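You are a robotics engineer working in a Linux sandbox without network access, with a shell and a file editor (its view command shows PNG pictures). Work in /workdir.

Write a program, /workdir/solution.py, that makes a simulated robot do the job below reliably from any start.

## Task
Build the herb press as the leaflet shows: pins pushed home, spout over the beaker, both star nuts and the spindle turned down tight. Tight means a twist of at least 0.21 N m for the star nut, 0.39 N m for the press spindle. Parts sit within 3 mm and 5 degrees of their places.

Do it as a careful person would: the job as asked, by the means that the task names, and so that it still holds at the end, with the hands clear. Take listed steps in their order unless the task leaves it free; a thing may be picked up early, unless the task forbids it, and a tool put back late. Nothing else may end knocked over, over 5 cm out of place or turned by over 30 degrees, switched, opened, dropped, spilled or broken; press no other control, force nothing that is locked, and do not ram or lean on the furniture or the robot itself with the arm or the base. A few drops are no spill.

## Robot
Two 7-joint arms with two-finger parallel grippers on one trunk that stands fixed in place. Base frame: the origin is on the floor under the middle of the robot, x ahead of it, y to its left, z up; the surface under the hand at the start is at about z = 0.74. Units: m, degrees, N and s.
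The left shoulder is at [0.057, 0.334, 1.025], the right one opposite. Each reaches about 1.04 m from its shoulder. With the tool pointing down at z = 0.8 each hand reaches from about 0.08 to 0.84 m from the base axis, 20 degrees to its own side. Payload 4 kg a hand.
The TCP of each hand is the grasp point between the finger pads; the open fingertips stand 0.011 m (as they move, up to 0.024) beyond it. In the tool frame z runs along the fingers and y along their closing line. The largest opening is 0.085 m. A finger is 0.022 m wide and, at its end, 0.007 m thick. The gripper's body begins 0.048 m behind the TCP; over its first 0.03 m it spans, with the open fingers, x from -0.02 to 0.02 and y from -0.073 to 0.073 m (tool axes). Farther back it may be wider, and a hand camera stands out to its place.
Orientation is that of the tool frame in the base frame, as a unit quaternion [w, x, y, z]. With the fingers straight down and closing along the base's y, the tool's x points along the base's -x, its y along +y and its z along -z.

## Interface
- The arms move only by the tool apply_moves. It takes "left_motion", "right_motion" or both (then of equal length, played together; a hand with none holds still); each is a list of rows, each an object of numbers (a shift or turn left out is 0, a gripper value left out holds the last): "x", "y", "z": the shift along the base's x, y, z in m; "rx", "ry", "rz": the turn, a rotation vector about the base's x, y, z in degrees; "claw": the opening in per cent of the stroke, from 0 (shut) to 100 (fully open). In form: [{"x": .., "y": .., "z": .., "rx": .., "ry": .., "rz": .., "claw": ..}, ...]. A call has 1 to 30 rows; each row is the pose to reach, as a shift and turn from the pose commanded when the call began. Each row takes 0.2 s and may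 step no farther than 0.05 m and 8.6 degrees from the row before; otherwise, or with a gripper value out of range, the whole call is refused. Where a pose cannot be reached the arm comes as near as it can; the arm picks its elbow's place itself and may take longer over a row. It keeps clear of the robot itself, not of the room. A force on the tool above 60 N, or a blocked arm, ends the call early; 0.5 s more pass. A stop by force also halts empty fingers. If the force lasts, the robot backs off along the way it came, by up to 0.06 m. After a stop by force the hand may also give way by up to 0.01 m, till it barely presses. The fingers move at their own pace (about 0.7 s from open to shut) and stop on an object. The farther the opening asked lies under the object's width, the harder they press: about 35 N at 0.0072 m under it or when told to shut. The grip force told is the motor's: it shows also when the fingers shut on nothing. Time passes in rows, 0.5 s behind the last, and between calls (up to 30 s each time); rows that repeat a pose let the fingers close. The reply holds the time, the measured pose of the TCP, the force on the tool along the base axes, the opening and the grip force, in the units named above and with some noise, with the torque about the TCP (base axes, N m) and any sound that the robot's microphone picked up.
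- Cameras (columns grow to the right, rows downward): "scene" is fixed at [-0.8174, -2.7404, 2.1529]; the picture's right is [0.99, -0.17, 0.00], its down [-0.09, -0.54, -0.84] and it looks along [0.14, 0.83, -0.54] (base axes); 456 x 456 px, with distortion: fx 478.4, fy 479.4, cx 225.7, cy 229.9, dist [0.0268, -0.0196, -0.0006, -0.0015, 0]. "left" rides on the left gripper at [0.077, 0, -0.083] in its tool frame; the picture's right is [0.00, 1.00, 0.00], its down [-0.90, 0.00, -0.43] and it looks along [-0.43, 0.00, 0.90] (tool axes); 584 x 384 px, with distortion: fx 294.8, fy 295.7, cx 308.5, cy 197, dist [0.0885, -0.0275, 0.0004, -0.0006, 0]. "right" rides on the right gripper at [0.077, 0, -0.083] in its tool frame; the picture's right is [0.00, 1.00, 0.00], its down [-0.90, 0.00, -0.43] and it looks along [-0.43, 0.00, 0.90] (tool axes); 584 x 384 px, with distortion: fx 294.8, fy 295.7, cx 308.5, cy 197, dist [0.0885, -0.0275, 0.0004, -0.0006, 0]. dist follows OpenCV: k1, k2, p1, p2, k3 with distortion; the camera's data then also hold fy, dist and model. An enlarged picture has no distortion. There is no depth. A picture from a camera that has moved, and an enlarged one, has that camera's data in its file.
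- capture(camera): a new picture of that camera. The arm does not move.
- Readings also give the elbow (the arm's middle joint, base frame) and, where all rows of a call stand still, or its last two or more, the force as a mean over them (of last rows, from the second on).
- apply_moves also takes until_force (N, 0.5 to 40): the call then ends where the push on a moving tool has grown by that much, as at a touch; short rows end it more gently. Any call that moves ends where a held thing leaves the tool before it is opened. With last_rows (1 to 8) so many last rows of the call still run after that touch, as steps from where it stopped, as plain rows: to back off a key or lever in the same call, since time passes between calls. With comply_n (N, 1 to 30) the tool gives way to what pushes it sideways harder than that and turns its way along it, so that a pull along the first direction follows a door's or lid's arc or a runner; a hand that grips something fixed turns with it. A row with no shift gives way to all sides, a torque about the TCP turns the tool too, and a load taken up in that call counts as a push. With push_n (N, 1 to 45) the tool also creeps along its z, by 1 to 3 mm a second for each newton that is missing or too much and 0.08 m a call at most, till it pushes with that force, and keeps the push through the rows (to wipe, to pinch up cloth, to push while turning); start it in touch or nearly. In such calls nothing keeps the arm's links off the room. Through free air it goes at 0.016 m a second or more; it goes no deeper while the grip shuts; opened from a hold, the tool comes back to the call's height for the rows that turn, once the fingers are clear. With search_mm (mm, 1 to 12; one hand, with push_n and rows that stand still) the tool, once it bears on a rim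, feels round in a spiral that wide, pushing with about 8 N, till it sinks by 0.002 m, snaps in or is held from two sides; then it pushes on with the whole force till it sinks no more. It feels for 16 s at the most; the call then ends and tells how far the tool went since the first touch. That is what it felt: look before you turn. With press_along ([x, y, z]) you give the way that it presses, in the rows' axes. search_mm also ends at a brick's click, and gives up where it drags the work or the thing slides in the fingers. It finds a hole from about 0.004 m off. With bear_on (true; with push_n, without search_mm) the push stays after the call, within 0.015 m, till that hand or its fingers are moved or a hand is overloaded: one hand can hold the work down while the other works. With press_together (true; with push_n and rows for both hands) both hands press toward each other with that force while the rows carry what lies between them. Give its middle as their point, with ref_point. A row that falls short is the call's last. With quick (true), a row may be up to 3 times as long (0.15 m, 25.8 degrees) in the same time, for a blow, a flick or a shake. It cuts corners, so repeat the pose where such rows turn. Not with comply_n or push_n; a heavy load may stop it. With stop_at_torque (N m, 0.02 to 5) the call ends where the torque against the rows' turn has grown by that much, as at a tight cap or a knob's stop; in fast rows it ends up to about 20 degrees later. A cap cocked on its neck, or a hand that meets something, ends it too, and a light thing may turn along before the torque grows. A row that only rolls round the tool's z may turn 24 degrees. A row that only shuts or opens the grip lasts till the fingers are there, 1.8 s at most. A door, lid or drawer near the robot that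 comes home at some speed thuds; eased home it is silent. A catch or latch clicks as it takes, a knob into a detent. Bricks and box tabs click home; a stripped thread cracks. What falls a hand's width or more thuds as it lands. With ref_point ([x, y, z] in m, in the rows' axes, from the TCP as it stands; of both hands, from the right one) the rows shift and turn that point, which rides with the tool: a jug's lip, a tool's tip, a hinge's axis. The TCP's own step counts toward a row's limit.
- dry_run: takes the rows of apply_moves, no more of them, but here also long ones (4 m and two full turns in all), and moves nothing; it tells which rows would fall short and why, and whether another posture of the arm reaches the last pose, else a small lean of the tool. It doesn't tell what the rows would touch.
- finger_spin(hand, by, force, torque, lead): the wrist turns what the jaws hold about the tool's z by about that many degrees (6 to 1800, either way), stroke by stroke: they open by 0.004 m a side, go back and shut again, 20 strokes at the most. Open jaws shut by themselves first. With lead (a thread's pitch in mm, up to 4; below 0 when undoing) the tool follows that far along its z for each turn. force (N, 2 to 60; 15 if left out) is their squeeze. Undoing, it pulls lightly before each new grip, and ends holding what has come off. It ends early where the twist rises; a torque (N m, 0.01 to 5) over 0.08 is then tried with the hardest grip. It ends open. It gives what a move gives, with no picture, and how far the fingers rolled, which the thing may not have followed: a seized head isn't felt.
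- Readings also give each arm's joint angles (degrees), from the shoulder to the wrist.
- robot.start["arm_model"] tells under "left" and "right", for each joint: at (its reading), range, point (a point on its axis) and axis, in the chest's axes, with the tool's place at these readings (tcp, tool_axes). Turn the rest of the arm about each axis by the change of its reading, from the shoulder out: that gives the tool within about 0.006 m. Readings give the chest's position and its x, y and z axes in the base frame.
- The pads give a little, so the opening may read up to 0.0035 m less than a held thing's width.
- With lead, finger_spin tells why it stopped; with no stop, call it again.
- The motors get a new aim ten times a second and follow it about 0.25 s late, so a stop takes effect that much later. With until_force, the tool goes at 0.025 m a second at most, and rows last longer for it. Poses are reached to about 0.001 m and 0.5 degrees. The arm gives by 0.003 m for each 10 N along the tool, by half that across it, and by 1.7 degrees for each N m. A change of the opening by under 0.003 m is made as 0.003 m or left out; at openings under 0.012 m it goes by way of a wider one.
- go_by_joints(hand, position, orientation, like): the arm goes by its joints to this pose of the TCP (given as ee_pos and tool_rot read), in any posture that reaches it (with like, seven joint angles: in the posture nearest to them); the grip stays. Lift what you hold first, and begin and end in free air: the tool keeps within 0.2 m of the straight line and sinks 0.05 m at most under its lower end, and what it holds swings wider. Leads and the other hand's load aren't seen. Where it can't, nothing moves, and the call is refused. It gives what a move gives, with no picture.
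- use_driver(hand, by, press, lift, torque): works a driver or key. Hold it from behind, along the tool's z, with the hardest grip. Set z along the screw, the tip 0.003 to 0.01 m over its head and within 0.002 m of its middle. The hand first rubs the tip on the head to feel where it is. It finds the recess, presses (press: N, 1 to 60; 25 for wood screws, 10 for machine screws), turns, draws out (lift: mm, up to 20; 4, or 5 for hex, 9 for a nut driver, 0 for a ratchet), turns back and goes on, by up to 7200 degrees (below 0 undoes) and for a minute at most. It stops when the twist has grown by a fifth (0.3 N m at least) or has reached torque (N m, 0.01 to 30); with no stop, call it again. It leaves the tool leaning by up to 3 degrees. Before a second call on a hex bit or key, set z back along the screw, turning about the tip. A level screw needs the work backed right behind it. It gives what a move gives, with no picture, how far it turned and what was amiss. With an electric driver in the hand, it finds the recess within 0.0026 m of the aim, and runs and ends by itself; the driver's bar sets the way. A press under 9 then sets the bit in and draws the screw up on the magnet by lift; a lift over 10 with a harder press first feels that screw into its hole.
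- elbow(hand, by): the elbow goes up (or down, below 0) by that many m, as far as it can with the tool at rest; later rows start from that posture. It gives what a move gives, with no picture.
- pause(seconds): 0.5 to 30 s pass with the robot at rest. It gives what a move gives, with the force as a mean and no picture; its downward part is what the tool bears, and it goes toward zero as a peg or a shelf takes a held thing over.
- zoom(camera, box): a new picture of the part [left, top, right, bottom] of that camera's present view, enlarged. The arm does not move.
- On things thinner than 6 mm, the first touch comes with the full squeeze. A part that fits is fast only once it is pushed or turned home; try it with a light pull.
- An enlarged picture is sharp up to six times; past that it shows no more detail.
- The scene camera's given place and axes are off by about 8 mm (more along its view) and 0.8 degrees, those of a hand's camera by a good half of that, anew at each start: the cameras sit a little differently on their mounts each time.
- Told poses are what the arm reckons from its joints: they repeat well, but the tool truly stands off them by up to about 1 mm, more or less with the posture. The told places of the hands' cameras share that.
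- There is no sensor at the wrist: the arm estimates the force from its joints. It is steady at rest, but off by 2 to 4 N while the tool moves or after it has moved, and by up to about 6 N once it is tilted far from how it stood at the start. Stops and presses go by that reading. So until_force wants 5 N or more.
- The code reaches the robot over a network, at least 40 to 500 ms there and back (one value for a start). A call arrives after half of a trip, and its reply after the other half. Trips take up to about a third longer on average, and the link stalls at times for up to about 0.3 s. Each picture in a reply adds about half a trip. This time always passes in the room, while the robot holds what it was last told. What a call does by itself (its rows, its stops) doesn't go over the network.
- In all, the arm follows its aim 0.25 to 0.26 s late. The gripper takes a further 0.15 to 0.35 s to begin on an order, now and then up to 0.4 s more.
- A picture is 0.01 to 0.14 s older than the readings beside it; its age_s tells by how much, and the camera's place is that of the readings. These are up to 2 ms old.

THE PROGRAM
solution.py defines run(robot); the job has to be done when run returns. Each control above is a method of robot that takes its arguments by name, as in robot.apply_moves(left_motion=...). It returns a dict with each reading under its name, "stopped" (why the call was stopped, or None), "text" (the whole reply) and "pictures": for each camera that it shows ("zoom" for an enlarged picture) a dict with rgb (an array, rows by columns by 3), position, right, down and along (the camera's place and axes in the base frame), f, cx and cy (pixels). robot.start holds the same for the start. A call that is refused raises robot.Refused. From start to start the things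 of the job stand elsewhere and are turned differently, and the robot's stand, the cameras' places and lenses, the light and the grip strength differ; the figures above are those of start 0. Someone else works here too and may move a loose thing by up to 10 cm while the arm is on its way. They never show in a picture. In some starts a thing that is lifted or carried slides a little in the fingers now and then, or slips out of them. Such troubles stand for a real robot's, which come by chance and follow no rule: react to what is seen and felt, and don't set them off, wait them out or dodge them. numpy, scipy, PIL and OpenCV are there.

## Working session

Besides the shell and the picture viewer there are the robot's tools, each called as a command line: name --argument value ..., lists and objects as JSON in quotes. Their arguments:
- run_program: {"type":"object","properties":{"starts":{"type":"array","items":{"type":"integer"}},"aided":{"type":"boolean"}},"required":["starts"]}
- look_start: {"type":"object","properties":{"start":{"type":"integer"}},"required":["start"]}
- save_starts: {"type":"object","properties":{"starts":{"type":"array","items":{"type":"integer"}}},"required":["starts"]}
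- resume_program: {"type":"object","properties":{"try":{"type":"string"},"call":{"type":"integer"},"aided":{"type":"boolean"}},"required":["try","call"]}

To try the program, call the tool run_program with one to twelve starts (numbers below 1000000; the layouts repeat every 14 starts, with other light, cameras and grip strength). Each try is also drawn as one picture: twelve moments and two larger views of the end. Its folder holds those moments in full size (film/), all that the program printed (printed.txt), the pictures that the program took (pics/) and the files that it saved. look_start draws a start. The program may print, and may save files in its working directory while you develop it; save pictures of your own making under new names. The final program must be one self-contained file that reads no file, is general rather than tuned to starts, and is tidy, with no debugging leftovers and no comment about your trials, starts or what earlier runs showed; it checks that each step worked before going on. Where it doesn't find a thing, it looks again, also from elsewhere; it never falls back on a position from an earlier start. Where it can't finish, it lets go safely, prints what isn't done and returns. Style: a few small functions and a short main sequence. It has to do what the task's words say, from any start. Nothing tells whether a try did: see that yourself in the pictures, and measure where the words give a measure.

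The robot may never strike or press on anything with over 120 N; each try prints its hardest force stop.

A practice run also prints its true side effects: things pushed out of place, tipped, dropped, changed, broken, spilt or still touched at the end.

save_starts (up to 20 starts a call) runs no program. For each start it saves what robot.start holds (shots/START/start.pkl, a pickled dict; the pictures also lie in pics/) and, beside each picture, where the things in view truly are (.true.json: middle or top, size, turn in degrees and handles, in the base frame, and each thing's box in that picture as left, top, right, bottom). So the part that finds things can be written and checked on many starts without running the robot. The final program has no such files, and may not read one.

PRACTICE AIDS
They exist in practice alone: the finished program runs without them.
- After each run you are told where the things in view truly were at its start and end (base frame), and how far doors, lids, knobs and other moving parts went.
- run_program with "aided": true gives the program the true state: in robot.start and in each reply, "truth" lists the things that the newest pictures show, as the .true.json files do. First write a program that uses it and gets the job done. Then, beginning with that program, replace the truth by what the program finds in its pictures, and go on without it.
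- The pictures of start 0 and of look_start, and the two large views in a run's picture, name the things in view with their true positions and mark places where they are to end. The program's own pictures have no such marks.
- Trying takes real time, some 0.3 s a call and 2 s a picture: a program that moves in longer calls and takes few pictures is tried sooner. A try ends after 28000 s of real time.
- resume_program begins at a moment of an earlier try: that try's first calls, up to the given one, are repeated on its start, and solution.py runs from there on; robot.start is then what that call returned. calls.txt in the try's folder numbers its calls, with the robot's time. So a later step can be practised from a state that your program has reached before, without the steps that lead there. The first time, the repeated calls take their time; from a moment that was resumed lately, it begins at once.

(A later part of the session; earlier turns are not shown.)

```bash
cd /workdir && cat src/d_vision.py src/e_arm.py
```

```text
class Picture:
    """An undistorted picture with its camera's pose and the hands that screen its view."""

    def __init__(self, data, arm, screens):
        self.rgb, self.f, self.centre = data["rgb"], data["f"], np.array([data["cx"], data["cy"]])
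        self.arm, self.tool, self.pose, self.screens = arm, arm.pose, arm.pose @ arm.mount, screens
        lab = cv2.cvtColor(self.rgb.astype(np.float32) / 255, cv2.COLOR_RGB2Lab) * np.float32([1, 1.5, 1.5])
        self.lab = cv2.GaussianBlur(lab, (0, 0), 0.8)

    @property
    def eye(self):
        return self.pose[:3, 3]

    def project(self, points):
        p = apply(inverse(self.pose), points)
        return self.centre + self.f * p[..., :2] / np.maximum(p[..., 2:], 1e-3)

    def scale(self, point):
        """Pixels per metre at that point."""
        return self.f / max(apply(inverse(self.pose), point)[2], 0.02)

    def shows(self, pixels, margin=3):
        return np.all((pixels >= margin) & (pixels < np.array(self.rgb.shape[1::-1]) - margin), axis=-1)

    def open_view(self, known):
        """A mask at a quarter of its size: 0 on the hands, on the leaflet and along the edges of the known things."""
        rows, columns = np.mgrid[:self.rgb.shape[0]:4, :self.rgb.shape[1]:4]
        rays = np.c_[(np.c_[columns.ravel(), rows.ravel()] - self.centre) / self.f, np.ones(rows.size)]
        screens = self.screens + [thing for thing in known if thing.kind == "leaflet"]
        hidden = np.any([thing.hides(self.eye, apply(self.pose, rays)) for thing in screens], axis=0).reshape(rows.shape)
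        for thing in known:
            column, row = np.int32(Outline(thing, self, [t for t in known if t is not thing]).pixels().T / 4)
            hidden[row, column] = True
        return cv2.erode(np.float32(~hidden), np.ones((3, 3)))

    def changes(self, earlier):
        """A mask that is 1 where it differs from an earlier picture that was taken near by."""
        corners = [(self.eye[0] + x, self.eye[1] + y, TABLE) for x in (-0.1, 0.1) for y in (-0.1, 0.1)]
        warp = cv2.getPerspectiveTransform(*np.float32([earlier.project(corners), self.project(corners)]))
        old = cv2.warpPerspective(earlier.lab, warp, self.rgb.shape[1::-1], borderMode=cv2.BORDER_REPLICATE)
        new, near = self.lab - np.median(self.lab - old, axis=(0, 1)), np.ones((5, 5))
        change = np.linalg.norm(new - np.clip(new, cv2.erode(old, near), cv2.dilate(old, near)), axis=2)
        return cv2.dilate(np.float32(change > 7), np.ones((7, 7)))


def sample(image, pixels, border=cv2.BORDER_REPLICATE):
    return cv2.remap(image, pixels.astype(np.float32), None, cv2.INTER_LINEAR, borderMode=border)


class Outline:
    """The edge points of a thing that a picture should show, and the edges found near them."""

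    def __init__(self, thing, picture, others=()):
        self.thing, self.picture, self.scale = thing, picture, picture.scale(thing.place)
        step = max(4 / self.scale, 0.001)
        points, ways = thing.edges(picture.eye, step, [*others, *picture.screens])
        pixels = picture.project(apply(thing.pose, points))
        along = picture.project(apply(thing.pose, points + ways * step)) - pixels
        keep = picture.shows(pixels) & (np.linalg.norm(along, axis=1) > 1.2)
        self.points, self.along = points[keep], unit(along[keep])
        self.normals = self.along[:, ::-1] * [1, -1]

    def pixels(self):
        return self.picture.project(apply(self.thing.pose, self.points))

    def match(self, reach):
        """Take for each point the nearest strong edge within about that distance."""
        self.range = max(reach * self.scale, 1.5)
        offsets = np.arange(-np.ceil(2 * self.range) - 1, np.ceil(2 * self.range) + 1.1, 0.5)
        across = self.pixels()[:, None] + offsets[:, None] * self.normals[:, None]
        colours = np.mean([sample(self.picture.lab, across + k * self.along[:, None]) for k in (-1.5, 0, 1.5)], axis=0)
        slope = np.linalg.norm(colours[:, 2:] - colours[:, :-2], axis=2)
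        before, here, after, offsets = slope[:, :-2], slope[:, 1:-1], slope[:, 2:], offsets[2:-2]
        worth = np.sqrt(here) * (here >= before) * (here > after) * np.exp(-0.5 * (offsets / self.range) ** 2)
        best = np.arange(len(worth)), worth.argmax(axis=1)
        shift = offsets[best[1]] + (before - after)[best] / np.minimum(4 * (before + after - 2 * here)[best], -1e-6)
        self.weight = np.clip((here[best] - 0.6) / 2, 0, 1) * (worth[best] > 0)
        self.found = self.pixels() + (shift * (self.weight > 0))[:, None] * self.normals

    def misses(self):
        return ((self.found - self.pixels()) * self.normals).sum(axis=1)

    def hits(self):
        return self.weight * np.exp(-(self.misses() / (1.4 * self.range)) ** 2)

    def equations(self, plays):
        """The normal equations for the misses over the six motions of each play."""
        places = apply(self.thing.pose, self.points)
        local = apply(inverse(self.picture.pose), places)
        pull = np.c_[self.normals, -(self.normals * local[:, :2]).sum(axis=1) / local[:, 2]]
        pull = (pull * self.picture.f / local[:, 2:]) @ self.picture.pose[:3, :3].T
        change = np.hstack([p.lever(self.thing, places, pull) - p.lever(self.picture, places, pull) for p in plays])
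        weighted = change.T * self.weight / (1 + (self.misses() / self.range) ** 2) ** 2 / self.range ** 2
        return weighted @ change, weighted @ self.misses()


class Play:
    """How far some things or pictures may shift (mm) and turn (degrees) as one, in these axes or each in its own."""

    def __init__(self, members, spread, axes=None):
        self.spread = np.array(spread) / [1000, 1000, 1000, 1, 1, 1]
        self.axes = {member: member.pose if axes is None else axes for member in members}

    def lever(self, member, places, pull):
        if member not in self.axes:
            return np.zeros((len(places), 6))
        axes = self.axes[member]
        return np.c_[pull @ axes[:3, :3], np.radians(np.cross(places - axes[:3, 3], pull) @ axes[:3, :3])] * self.spread

    def move(self, amounts):
        for member, axes in self.axes.items():
            member.pose = axes @ frame(*np.split(amounts * self.spread, 2)) @ inverse(axes) @ member.pose


def descend(things, pictures, plays, others, reaches):
    """Use the plays to bring the things onto edges within their reaches. Returns their outlines."""
    starts = {member: member.pose for play in plays for member in play.axes}
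    moved = np.zeros(6 * len(plays))
    for shares in ((1, 0.7, 0.5), (0.3, 0.15, 0)):
        outlines = [Outline(t, p, [o for o in (*things, *others) if o is not t]) for t in things for p in pictures]
        outlines = [outline for outline in outlines if len(outline.points)]
        for share in np.repeat(shares, 2):
            normal, aim = np.eye(len(moved)), -moved
            for outline in outlines:
                outline.match(share * reaches[things.index(outline.thing)])
                matrix, vector = outline.equations(plays)
                normal, aim = normal + matrix, aim + vector
            moved = moved + np.linalg.solve(normal, aim)
            restore(starts)
            for play, amounts in zip(plays, moved.reshape(-1, 6)):
                play.move(amounts)
    return outlines


def restore(poses):
    for member, pose in poses.items():
        member.pose = pose


def fit(things, pictures, plays, others, *tries, least=20):
    """Keep the best of several descents. Returns for each thing the share of its outline, of so many points at least,
    that is seen."""
    starts, results = {member: member.pose for play in plays for member in play.axes}, []
    for reaches in tries:
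        restore(starts)
        outlines = descend(things, pictures, plays, others, reaches)
        hits = [np.hstack([[]] + [o.hits() for o in outlines if o.thing is thing]) for thing in things]
        shares = [each.sum() / max(len(each), least) for each in hits]
        results.append((np.sqrt([len(each) for each in hits]) @ shares, shares, {m: m.pose for m in starts}))
    _, shares, poses = max(results, key=lambda result: result[0])
    restore(poses)
    return shares


UPPER_ARM, FOREARM, HAND = 0.421, 0.3144, 0.3095


class Failed(Exception):
    """Something did not work; the message says what."""


def between(start, goal, step, turn=8):
    """States on the straight way to the goal, no more than a step and a turn apart."""
    way = goal - start
    count = max(1, np.linalg.norm(way[:3]) / step, (np.linalg.norm(way[3:5]) + abs(way[5])) / turn)
    return list(np.linspace(start, goal, int(np.ceil(count)) + 1)[1:])


class Arm:
    """An arm with its hand and camera. Its state is the pose commanded, its pose the one measured."""

    def __init__(self, robot, name, side):
        self.robot, self.name, self.side = robot, name, side
        self.shoulder, self.middle = np.array([0.06, 0.33 * side, 1.025]), 0.0
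        self.camera = camera = robot.start["pictures"][name]
        self.load = self.grasp = self.empty = self.origin = None
        self.tried = []
        self.note(robot.start)
        self.state = tool_state(self.pose, side * (180 - self.joints[4] - self.joints[6]))
        lens = np.c_[camera["right"], camera["down"], camera["along"]]
        self.mount = inverse(self.pose) @ frame(camera["position"], turn_of(lens))

    def note(self, reply):
        w, x, y, z = reply[self.name + "_tool_rot"]
        self.pose = frame(reply[self.name + "_ee_pos"], Rotation.from_quat([x, y, z, w]).as_rotvec(degrees=True))
        self.opening, self.joints = reply[self.name + "_gripper_width"] * 1000, reply[self.name + "_joint angles"]
        self.force, self.moment = np.array(reply[self.name + "_force"]), np.array(reply[self.name + "_moment"])
        self.hand = Thing("hand", self.pose, gripper(round(self.opening)))
        if self.load:
            self.load.pose = self.pose @ inverse(self.grasp)

    def posture(self, poses):
        """For tool poses: the seven joint angles with the elbow up and a little out, and the place of the elbow."""
        reach = poses[..., :3, 3] - HAND * poses[..., :3, 2] - self.shoulder
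        length, outward = np.linalg.norm(reach, axis=-1, keepdims=True), unit(np.cross(UP, reach))
        along = np.clip((length ** 2 + UPPER_ARM ** 2 - FOREARM ** 2) / (2 * length), -UPPER_ARM, UPPER_ARM)
        swing = np.radians(np.interp(length, (0.3, 0.5), (45, 25)))
        aside = np.cos(swing) * np.cross(unit(reach), outward) + np.sin(swing) * self.side * outward
        elbow = along * unit(reach) + np.sqrt(UPPER_ARM ** 2 - along ** 2) * aside
        links = unit(np.array([0 * reach + UP, elbow, reach - elbow, poses[..., :3, 2]]))
        hinges = np.array([0 * reach + [0, 1, 0], *unit(np.cross(links[:-1], links[1:])), -poses[..., :3, 1]])
        joints = np.zeros((7, *reach.shape[:-1]))
        joints[::2] = self.side * np.arctan2(dot(np.cross(hinges[:-1], hinges[1:]), links), dot(hinges[:-1], hinges[1:]))
        joints[1::2] = np.arccos(np.clip(dot(links[:-1], links[1:]), -1, 1))
        joints[0] *= -1
        return np.degrees(joints), self.shoulder + elbow

    def strain(self, poses, slack=0):
        """How hard tool poses are for the arm; infinite where they are out of reach."""
        (_, _, _, fold, twist, bend, roll), elbow = self.posture(poses)
        across = self.side * (self.middle - poses[..., 1, 3] + 0.15 * poses[..., 1, 2])
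        excess = np.array([(fold - 110) / 34, (70 - fold) / 47, (np.abs(twist) - 60) / 55, (40 - bend) / 22, (bend - 90) / 18,
                           (np.abs(roll) - 110) / 55, (across - 0.05) / 0.1, (np.abs(elbow[..., 1]) - 0.54) / 0.06])
        squares = np.maximum(excess, 0) ** 2
        return np.where(excess.max(axis=0) < 1 + slack, (2 * squares + 6 * squares ** 4).sum(axis=0), np.inf)

    def state_for(self, pose):
        """The state of a pose, with the yaw that the wrist rolls to."""
        joints = self.posture(pose)[0]
        return tool_state(pose, bearing_of(pose[:3, 3] - self.shoulder) + self.side * (170 - joints[4] - joints[6]))

    def rows(self, states, **more):
        start = tool_pose(self.state)
        changes = [np.r_[s[:3] - self.state[:3], turn_of(tool_pose(s) @ inverse(start))] for s in states]
        return {self.name + "_motion": [dict(zip(("x", "y", "z", "rx", "ry", "rz"), c.tolist()), **more) for c in changes]}

    def go(self, *goals, step=0.04, turn=8, opening=None, **options):
        """Move straight through these states. Returns why the move was stopped, if it was."""
        states = [s for a, b in zip((self.state, *goals), goals) for s in between(a, b, step, turn)]
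        claw = {} if opening is None else {"claw": float(np.clip(opening / 0.852, 0, 100))}
        for first in range(0, len(states), 20):
            batch = states[first:first + 20]
            reply = self.robot.apply_moves(**self.rows(batch, **claw), **options)
            self.note(reply)
            self.state = tool_state(self.pose, (self.state[5] + batch[-1][5]) / 2)
            if self.load and self.opening < self.empty:
                kind, self.load = self.load.kind, None
                raise Failed(f"the {kind} has slipped out of the fingers")
            if "out of reach" in reply["text"]:
                raise Failed(f"the {self.name} arm does not reach")
            if reply["stopped"]:
                return reply["stopped"]
            if "push_n" not in options:
                self.state = batch[-1] + (self.state - batch[-1]) / 4
        return None

    def travel(self, *goals, **options):
        """Move through free air."""
        stopped = self.go(*goals, **options)
        if stopped and "left the tool" in stopped and not self.load:
            stopped = self.go(goals[-1], **options)
        if stopped:
            raise Failed(f"the {self.name} arm was stopped: {stopped}")

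    def feel(self, pose, step=0.002, force=7):
        """Move slowly to a pose near by. Returns whether something was touched on the way."""
        return bool(self.go(tool_state(pose, self.state[5]), step=step, turn=4, until_force=force))

    def press(self, way, force, **options):
        self.go(*[self.state] * 8, push_n=force, press_along=way.tolist(), **options)

    def grip(self, opening):
        self.go(*[self.state] * 4, opening=opening)

    def hold(self, part, squeeze):
        self.load, self.origin, self.grasp = part, part.pose, inverse(part.pose) @ self.pose
        self.empty = min(squeeze + 3, (squeeze + self.opening) / 2)

    def settle_elbow(self, most=360):
        """Bring the arm back to its posture with the tool where it is, unless a joint would have to go too far."""
        joints = self.posture(self.pose)[0]
        x, y, z, w = Rotation.from_matrix(tool_pose(self.state)[:3, :3]).as_quat().tolist()
        if 16 < np.abs(joints - self.joints).max() < most:
            with suppress(self.robot.Refused):
                self.note(self.robot.go_by_joints(hand=self.name, position=self.state[:3].tolist(),
                                                  orientation=[w, x, y, z], like=joints.tolist()))
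                self.state = self.state_for(self.pose)

    def cruise(self, goal, opening=None):
        """Move through open air in stages, between which the elbow is kept in its place."""
        for state in between(self.state, goal, 0.3, 55):
            self.travel(state, step=0.03, opening=opening)
            self.settle_elbow(60)

    def look(self, point=None, span=None, screens=()):
        """A picture that spans so many metres round the point, or the whole view."""
        self.note(self.robot.pause(seconds=0.5))
        size = np.array(self.camera["rgb"].shape[1::-1])
        low, high = np.zeros(2), size
        if point is not None:
            x, y, depth = apply(inverse(self.pose @ self.mount), point)
            scale = self.camera["f"] / max(depth, 0.02)
            half = size / 2 * np.clip(span * scale / size[1], 1 / 6, 1)
            middle = np.clip([self.camera["cx"] + x * scale, self.camera["cy"] + y * scale], half, size - half)
            low, high = middle - half, middle + half
        reply = self.robot.zoom(camera=self.name, box=[round(v) for v in (*low, *high)])
        return Picture(reply["pictures"]["zoom"], self, [self.hand, *screens])

    def facing(self, point, distance, roll, lean, bearing=None, aside=15):
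        """The state from which the camera sees the point that many degrees off the tool's axis."""
        own = bearing_of(point - self.shoulder)
        bearing = np.radians(own if bearing is None else bearing)
        state = np.r_[0, 0, 0, lean * np.sin(bearing), -lean * np.cos(bearing), own + self.side * roll]
        sight = self.mount[:3, 3] + distance * frame(turn=(0, -aside, 0))[:3, 2]
        return np.r_[point - apply(tool_pose(state), sight), state[3:]]
```

```bash
cd /workdir && cat src/f_find.py src/g_plan.py
```

```text
SEEN, LIKELY, SURE, NARROW = 0.42, 0.6, 0.7, 0.0015
CELL, POINTS, PERCHES = 0.003, 80, range(20, 190, 10)


def tumbles(kind):
    """Poses of a part that is tipped in every way, with its lowest point at height 0."""
    spins = (0, 90) if SYMMETRY.get(kind) == 180 else [0]
    tipped = [Thing(kind, frame(turn=(0, tilt, 0)) @ yawed(spin)) for tilt in range(0, 181, 12) for spin in spins]
    return [frame(-np.r_[part.centre[:2], part.skin()[:, 2].min()]) @ part.pose for part in tipped]


class Levels:
    """The edges in several pictures that are neither known nor in the earlier pictures, laid on levels over a stretch
    of the table and sorted by direction."""

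    def __init__(self, pictures, cell, middle=(0.62, 0), half=(0.36, 0.64), known=(), earlier=()):
        self.pictures, self.cell, self.maps = pictures, cell, {}
        axes = [np.arange(m - h, m + h, cell) for m, h in zip(middle, half)]
        self.grid = np.stack(np.meshgrid(*axes, indexing="ij"), axis=-1)
        self.views = [picture.open_view(known) for picture in pictures]
        self.news = [picture.changes(old) for picture, old in zip(pictures, earlier)] or [np.ones((2, 2))] * len(pictures)

    def level(self, height):
        if height not in self.maps:
            points = np.dstack([self.grid, np.full(self.grid.shape[:2], TABLE + height)])
            total, seen, changed = 0, 0.01, 0
            for picture, view, new in zip(self.pictures, self.views, self.news):
                pixels = picture.project(points)
                image = cv2.GaussianBlur(sample(picture.lab, pixels), (0, 0), 0.7)
                dx, dy = np.gradient(image, axis=(0, 1))
                cosine, sine, energy = ((a * b).sum(axis=2) for a, b in ((dx + dy, dx - dy), (dx, 2 * dy), (dx, dx)))
                energy += (dy * dy).sum(axis=2)
                shown = sample(view, pixels / 4, cv2.BORDER_CONSTANT)
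                fresh = shown * sample(new, pixels)
                total += np.array([cosine, sine]) * fresh / (energy + cv2.blur(energy, (7, 7)) + 2)
                seen, changed = seen + shown, changed + fresh
            doubled = np.arange(8) * np.pi / 4
            along = -np.tensordot(np.c_[np.cos(doubled), np.sin(doubled)], total / (seen + 1.5) * changed / seen, 1)
            self.maps[height] = np.uint8(np.clip(along, 0, 1) * 255)
        return self.maps[height]

    def peaks(self, kind, lie):
        """The poses at which a thing that lies this way fits the edges best, each with its score."""
        points, ways = Thing(kind, lie).edges(50 * UP, 0.002)
        points, ways = apply(lie, points), ways @ lie[:3, :3].T
        usable = np.flatnonzero((np.hypot(*ways.T[:2]) > 0.3) & (points[:, 2] < (0.23 if kind in GRIPS else 0.1)))
        chosen = usable[np.linspace(0, len(usable) - 1, POINTS).astype(int)]
        points, ways = points[chosen], ways[chosen]
        maps = [self.level(round(z / 0.004) * 0.004) for z in points[:, 2]]
        best, yaws = np.zeros(self.grid.shape[:2], np.uint16), np.zeros(self.grid.shape[:2])
        for yaw in np.arange(0, 360, np.degrees(1.5 * self.cell / np.hypot(*points.T[:2]).max())):
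            shifts = np.rint(apply(yawed(yaw), points)[:, :2] / self.cell).astype(int) @ [best.shape[1], 1]
            sorts = np.rint((bearing_of(ways) + yaw) / 22.5).astype(int) % 8
            score = np.zeros_like(best)
            for level, sort, shift in zip(maps, sorts, shifts):
                score += np.roll(level[sort], -shift)
            yaws[score > best] = yaw
            best = np.maximum(best, score)
        peaks = np.argwhere((best == ndimage.maximum_filter(best, 9)) & (best > best.max() / 3))
        return [(best[i, j], yawed(yaws[i, j], (*self.grid[i, j], TABLE)) @ lie) for i, j in peaks]

    def likely_poses(self, kind, lies):
        """The best poses for a thing that lies in one of these ways, the likeliest first."""
        peaks = sorted((peak for lie in lies for peak in self.peaks(kind, lie)), key=lambda peak: peak[0], reverse=True)
        return [pose for _, pose in peaks[:300]]


class Scene:
    """The things on the table. Those that make up the press have their seats on the base."""

    def __init__(self):
        self.base = Thing("base", np.eye(4))
        self.things, self.seats, self.built, self.handled = [self.base], {self.base: np.eye(4)}, [], None
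        self.first_pictures, self.first_things = [], []

    def of_kind(self, kind):
        return [thing for thing in self.things if thing.kind == kind]

    def without(self, *things):
        return [thing for thing in self.things if thing not in things]

    def candidates(self, kind, levels):
        """Lists of poses for such a thing, the usual ones first. With each: whether a holder or seat may be there,
        whether the thing may be tipped, and the share that is then enough."""
        holder, slots = SLOTS.get(kind, (None, ()))
        places = [thing.pose @ slot for thing in self.of_kind(holder) for slot in slots]
        may_have_fallen = self.first_things and kind in GRIPS
        yield places + [thing.pose for thing in self.first_things if thing.kind == kind], True, False, SURE
        yield levels.likely_poses(kind, lies_of(kind)), False, False, 1 if may_have_fallen else 0
        if may_have_fallen:
            if self.handled and self.handled.kind == kind:
                yield [self.handled.pose, self.seat(STEPS[len(self.built)])], True, True, 1
            for lies, heights in ((tumbles(kind), (0, 10)), (lies_of(kind), PERCHES), (tumbles(kind), PERCHES)):
                yield levels.likely_poses(kind, [along_z(h) @ lie for h in heights for lie in lies]), False, True, LIKELY

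    def possible(self, thing, in_holder, doubt):
        """Whether a thing can rest so: on the table or on something, and not inside either."""
        gaps = thing.skin()[:, 2].min() - TABLE, thing.gap(self.of_kind(thing.kind) if in_holder else self.things)
        return -doubt < min(gaps) and (in_holder or min(gaps) < 1.5 * doubt)

    def locate(self, thing, pictures, reach=0.004, spins=(0,), tipped=False):
        """Slide a loose thing onto its edges; one that may be tipped moves freely. Returns the share that is seen of it."""
        results, start, others = [], thing.pose, self.without(thing)
        least = max(20, *(min(1.5, len(pictures)) * len(Outline(thing, picture, others).points) for picture in pictures))
        spread = [4] * 6 if tipped else (3, 3, 0, 0, 0, 4 * (45 < tilt_of(start) < 135))
        for spin in spins:
            thing.pose = start @ yawed(spin)
            plays = [Play([thing], (0, 0, 0, 0, 0, 4 * (thing.kind not in TURNED))), Play([thing], spread, frame(thing.centre))]
            results.append((*fit([thing], pictures, plays, others, [NARROW], *[[reach], [2 * reach]][:1 + tipped], least=least), thing.pose))
        share, thing.pose = max(results, key=lambda result: result[0])
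        return share

    def track(self, part, hand, own, side):
        """Follow a part that may have slid down or swung between the fingers; the side view may be a little off."""
        start, view, tool, others = part.pose, side.pose, hand.pose, self.without(part)
        count = sum(len(Outline(part, picture, others).points) for picture in (own, side))
        [still] = fit([part], [own, side], [Play([side], (2, 2, 2, 0, 0, 0))], others, [0.004])
        results, down = [(max(still + 0.1, 0.55), start)], tool[:3, :3] @ unit(tool[2, :3] * [-1, 0, -1]) / 1000
        plays = [Play([part], (3, 0.7, 3, 0.5, 5, 0.5), tool), Play([side], (0, 2, 0, 0, 0, 0), tool)]
        for swing in (0, 12, -12, 24, -24):
            for drop in range(0, 42, 6):
                restore({side: view, part: frame(drop * down) @ tool @ frame(turn=(0, swing, 0)) @ inverse(tool) @ start})
                if part.gap([hand]) < 0.002:
                    results.append((*fit([part], [own, side], plays, others, [0.004], least=count), part.pose))
            share, part.pose = max(results, key=lambda result: result[0])
            if share > SURE + 0.1:
                break

    def prospects(self, kind, poses, in_holder):
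        """Things at those of the poses that are nearly possible, no more than two at a place and tilt."""
        tries = Counter()
        for thing in (Thing(kind, pose) for pose in poses):
            key = (*np.rint(thing.centre[:2] / 0.04), tilt_of(thing.pose) // 61)
            if len(tries) < 14 and tries.get(key) != 2 and self.possible(thing, in_holder, 0.01):
                tries[key] += 1
                yield thing

    def find(self, kind, levels):
        """The best match for one more thing of this kind, or None; the more unusual its tilt, the better it must be."""
        most, best, spins, reach = SEEN, None, SPINS.get(kind, [0]), 1.6 * levels.cell
        for poses, in_holder, tipped, enough in self.candidates(kind, levels):
            for thing in self.prospects(kind, poses, in_holder):
                share = self.locate(thing, levels.pictures, reach, spins[:3], tipped)
                share -= tipped * (0.05 + np.abs(tilt_of(thing.pose) - tilt_of(np.array(lies_of(kind)))).min() / 1800)
                if share > most and self.possible(thing, in_holder, 0.005):
                    most, best = share, (thing, tipped)
                if most > max(enough, SURE) and not tipped:
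                    break
            if most > enough:
                break
        if best:
            self.locate(best[0], levels.pictures, reach, spins, best[1])
        return best and best[0]

    def search(self, pictures):
        """Keep the loose things that are still in their places; find the others anew, and the one last handled."""
        self.things = [thing for thing in self.things
                       if thing in self.seats or thing is not self.handled and self.locate(thing, pictures) > LIKELY]
        known = [thing for thing in self.things if thing.kind == "leaflet"
                 or all(np.abs(thing.pose - old.pose)[:3, 3].max() > 0.003 for old in self.first_things)]
        around = Levels(pictures, CELL, self.base.place + [0.04, 0, 0], known=known, earlier=self.first_pictures)
        behind = Levels(pictures, 0.005, self.base.place + [0.38, 0, 0], (0.28, 0.5))
        for kind in SHAPES:
            for _ in range(NEEDED[kind] - len(self.of_kind(kind))):
                self.things += filter(None, [self.find(kind, behind if kind == "leaflet" else around)])
        if not self.first_things and len(self.things) == sum(NEEDED.values()):
            self.first_pictures, self.first_things = pictures, [Thing(thing.kind, thing.pose) for thing in self.things]

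    def fit_press(self, pictures, plays, loose=(), reach=0.003):
        """Fit the press, and any loose things with it. Returns for each the share of its outline that is seen."""
        level = yawed(yaw_of(self.base.pose), (*self.base.place[:2], TABLE))
        for thing, seat in self.seats.items():
            thing.pose = level @ seat
        things = [*self.seats, *loose]
        plays = [Play([thing], (0.5, 0.5, 0.3, 0.5, 0.5, 0.5)) for thing in self.built] + plays
        plays.append(Play(self.seats, (5, 5, 0, 0, 0, 2), self.base.pose))
        tries = [[first] * len(self.seats) + [reach] * len(loose) for first in (NARROW, reach)]
        return dict(zip(things, fit(things, pictures, plays, self.without(*things), *tries)))

    def find_press(self, pictures):
        """Find the base, where it was or elsewhere. Returns the share that is seen of it."""
        results = []
        for self.base.pose in [self.base.pose] + Levels(pictures, 0.005).likely_poses("base", [STANDING])[:2]:
            results.append((self.fit_press(pictures, [], reach=0.01)[self.base], {t: t.pose for t in self.seats}))
        share, poses = max(results, key=lambda result: result[0])
        restore(poses)
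        return share

    def seat(self, step):
        """The seat for a step, over the parts that carry it as they now stand."""
        seat = step.seat.copy()
        hosts = [inverse(self.base.pose) @ self.built[index].pose for index in step.hosts if index < len(self.built)]
        tops = [apply(host, (0, 0, seat[2, 3] - host[2, 3]))[:2] for host in hosts]
        if tops:
            seat[:2, 3] = np.mean(tops, axis=0)
        if len(tops) == 2:
            seat = seat @ yawed(bearing_of(tops[0] - tops[1]) - 90)
        return self.base.pose @ seat

    def task(self, step):
        """The poses that the part of a step may take in its seat, and the height over them to which it is carried."""
        return np.array([self.seat(step) @ yawed(spin) for spin in step.spins]), step.entry + HOVER


Plan = namedtuple("Plan", "cost arm part grip grasp target")
BACK_OFF, LIFT, HOVER, GAP = 70, 45, 12, 12
NO_LOAD = np.zeros((0, 3))
PULLS = ((0, 0), (0.06, 0), (0.12, 0), (0.2, 0), (0, 0.08), (0.06, 0.15), (-0.08, 0))


@lru_cache(None)
def hand_skin(opening):
    """Points on the fingers, and on the rest of the hand."""
    solids = gripper(round(min(opening, 85)))
    return np.vstack([s.skin(0.005) for s in solids[:8]]), np.vstack([s.skin(0.009) for s in solids[8:]])


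def room(pose, opening, things, load=NO_LOAD):
    """How far a hand at this pose, with its load, stays from the things; its body wants 3 mm more."""
    fingers, body = (apply(pose, points) for points in hand_skin(opening))
    tips = np.vstack([fingers, apply(pose, load)])
    if min(tips[:, 2].min(), body[:, 2].min() - 0.003) < TABLE + 0.0012:
        return -1
    low, high = np.minimum(tips.min(axis=0), body.min(axis=0)) - 0.02, np.maximum(tips.max(axis=0), body.max(axis=0)) + 0.02
    near = [t for t in things if np.linalg.norm(t.centre - np.clip(t.centre, low, high)) < t.radius]
    return min([0.017] + [min(t.distance(tips), t.distance(body) - 0.003) for t in near])


@lru_cache(None)
def grasps(kind, skews):
    """The ways to hold a part: each grip with the tool's pose on the part, and a cost for holding it less deep."""
    ways = [(grip, yawed(bearing) @ posed(grip.point, (grip.skew + skew, lean, 0)) @ yawed(flip) @ DOWN
             @ along_z(grip.depth - less - fingertip(grip.width)), grip.cost + 0.2 * less + abs(skew))
            for grip in GRIPS[kind] for bearing, flip, less, skew in product(grip.bearings, (0, 180), (0, 2, 4), skews)
            for lean in sorted({s * lean for s in SIDES for lean in grip.leans}) if less < grip.depth]
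    grips, poses, costs = zip(*ways)
    return grips, np.array(poses), np.array(costs)


def effort(arm, poses, grasp_poses, raised):
    """The cost of each grasp on a part at each pose, if the hand must also get away from there, with and without it."""
    at = poses[:, None] @ grasp_poses
    tilt, costs = 180 - tilt_of(at), np.full(at.shape[:2], np.inf)
    i, j = np.nonzero(tilt < 67)
    strains = [arm.strain(p) for p in (at[i, j], raised[i] @ grasp_poses[j], at[i, j] @ along_z(-BACK_OFF))]
    costs[i, j] = np.max(strains, axis=0) + (tilt[i, j] / 20) ** 2
    return costs


def repeats(arm, poses):
    """How often the arm has already tried to grip at about each of these tool poses."""
    return sum((np.abs(poses - tried) * [1, 1, 1, 15]).max(axis=(1, 2)) < 0.35 for tried in arm.tried)


def choose(arms, part, targets, entry, things, skews=(0,)):
    """The easiest way to take the part and bring it to one of the target poses, or None."""
    grips, poses, costs = grasps(part.kind, skews)
    targets, others, known = np.reshape(targets, (-1, 4, 4)), [t for t in things if t is not part], {}

    def crowding(pose, grasp, width, lifted):
        key = (np.round(pose @ grasp, 3) + 0.0).tobytes(), width
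        if key not in known:
            around = [*others, Thing(part.kind, pose)]
            checks = [(pose @ grasp @ along_z(-back), width + GAP, around) for back in (0, BACK_OFF, 20, 45)]
            least = np.inf
            for check in checks + [(pose @ grasp, width, others), (lifted @ grasp, width, others)]:
                least = min(least, room(*check)) if least > 0.001 else 0
            known[key] = 8 * max(0, 1 - least / 0.01) ** 2 if least > 0.001 else np.inf
        return known[key]

    def feasible():
        """Plans without a collision at either end, the cheapest first."""
        waiting = []
        for index in np.argsort(totals, axis=None)[:np.isfinite(totals).sum()]:
            a, t, g = np.unravel_index(index, totals.shape)
            while waiting and waiting[0].cost <= totals[a, t, g]:
                yield waiting.pop(0)
            total = totals[a, t, g] + crowding(part.pose, poses[g], grips[g].width, lifted)
            if total < np.inf:
                total += crowding(targets[t], poses[g], grips[g].width, entries[t])
            if total < np.inf:
                insort(waiting, Plan(total, arms[a], part, grips[g], poses[g], targets[t]), key=lambda plan: plan.cost)
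        yield from waiting

    def has_route(plan):
        ends = [plan.arm.state_for(pose @ plan.grasp) for pose in (lifted, plan.target @ along_z(entry))]
        load = apply(inverse(part.pose @ plan.grasp), part.skin())
        return route(plan.arm, *ends, [plan.grip.width], others, load) is not None

    lifted, entries = along_z(LIFT) @ part.pose, targets @ along_z(entry)
    totals = np.array([costs + effort(arm, part.pose[None], poses, lifted[None]) + effort(arm, targets, poses, entries)
                       + 4 * repeats(arm, part.pose @ poses) for arm in arms])
    return next(filter(has_route, islice(feasible(), 25)), None)


def route(arm, start, goal, openings, things, load):
    """Two states by way of which the hand gets to the goal clear of the things, even if its load sags, or None.
    Between these two the fingers go from the first opening to the last."""
    known = {}

    def free(a, b, margin, widths):
        key = a.tobytes(), b.tobytes()
        if key not in known:
            poses = [tool_pose(state) for state in between(a, b, np.clip(2 * margin, 0.006, 0.015))]
            known[key] = (np.isfinite(arm.strain(np.array(poses), 0.06)).all()
                          and all(room(p, w, things, load) > margin for p in poses[::4] + poses for w in set(widths)))
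        return known[key]

    def margin_at(state, width):
        gap = room(tool_pose(state), width, things, load)
        return min(gap - min(0.3 * abs(gap) + 0.0005, 0.0025), 0.015), [width]

    def via(state, height, pull):
        return np.r_[state[0] - pull[0], state[1] + arm.side * pull[1], max(state[2], height), state[3:]]

    leaving, arriving = margin_at(start, openings[0]), margin_at(goal, openings[-1])
    heights = np.arange(max(0 if len(load) else 0.92, min(start[2], goal[2])), 1.15, 0.03)
    ways = [np.array([start, via(start, height, out), via(goal, height, back), goal])
            for height, out, back in product(heights, PULLS, PULLS)]
    ways.sort(key=lambda way: np.linalg.norm(np.diff(way[:, :3], axis=0), axis=1).sum())
    sag = np.r_[0.02 * UP, 0, 0, 0] * bool(len(load))
    return next((way[1:3] for way in ways if free(*way[2:], *arriving) and free(*way[:2], *leaving)
                 and free(*way[1:3], 0.015, openings) and free(*way[1:3] - sag, 0.004, openings)), None)


def free_spots(part, lie, things):
    """Poses beside the first of the things, the base, at which the part has room all round if it lies this way."""
    shape, others = Thing(part.kind, lie), [thing for thing in things if thing is not part]
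    skin, to_origin = shape.skin(0.012), frame(shape.centre * [-1, -1, 0])
    moves = [yawed(yaw, things[0].place + [x, y, 0]) @ to_origin
             for x, y, yaw in product(np.arange(-0.19, 0.1, 0.05), np.arange(-0.48, 0.5, 0.06), range(0, 360, 30))]
    return np.array([move @ lie for move in moves if all(t.distance(apply(move, skin), 0.03) > 0.025 for t in others)])


def choose_detour(arm, part, targets, entry, now, later):
    """A plan that lays the part down where it can be taken well when things stand as they will later, or None."""
    (_, poses, costs), others = grasps(part.kind, (0,)), [thing for thing in later if thing is not part]
    twins = np.array([yawed(spin) for spin in range(0, 360, SYMMETRY.get(part.kind, 60))])
    first = costs + effort(arm, part.pose @ twins, poses, along_z(LIFT) @ part.pose @ twins).min(axis=0)
    last = costs + effort(arm, targets, poses, targets @ along_z(entry)).min(axis=0)
    for lie in lies_of(part.kind)[:2]:
        spots = free_spots(part, lie, now + later)
        there = effort(arm, spots, poses, along_z(LIFT) @ spots)
        totals = np.minimum((first + there).min(axis=1), 50) + (there + last).min(axis=1)
        good = (spot for spot in spots[np.argsort(totals)[:30]] if choose([arm], Thing(part.kind, spot), targets, entry, others))
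        if plan := choose([arm], part, [spot @ twins for spot in islice(good, 8)], 0, now, (0, 5, -5, 10, -10, 15, -15)):
            return plan
    return None


def cheapest(plans):
    return min(filter(None, plans), key=lambda plan: plan.cost, default=None)
```

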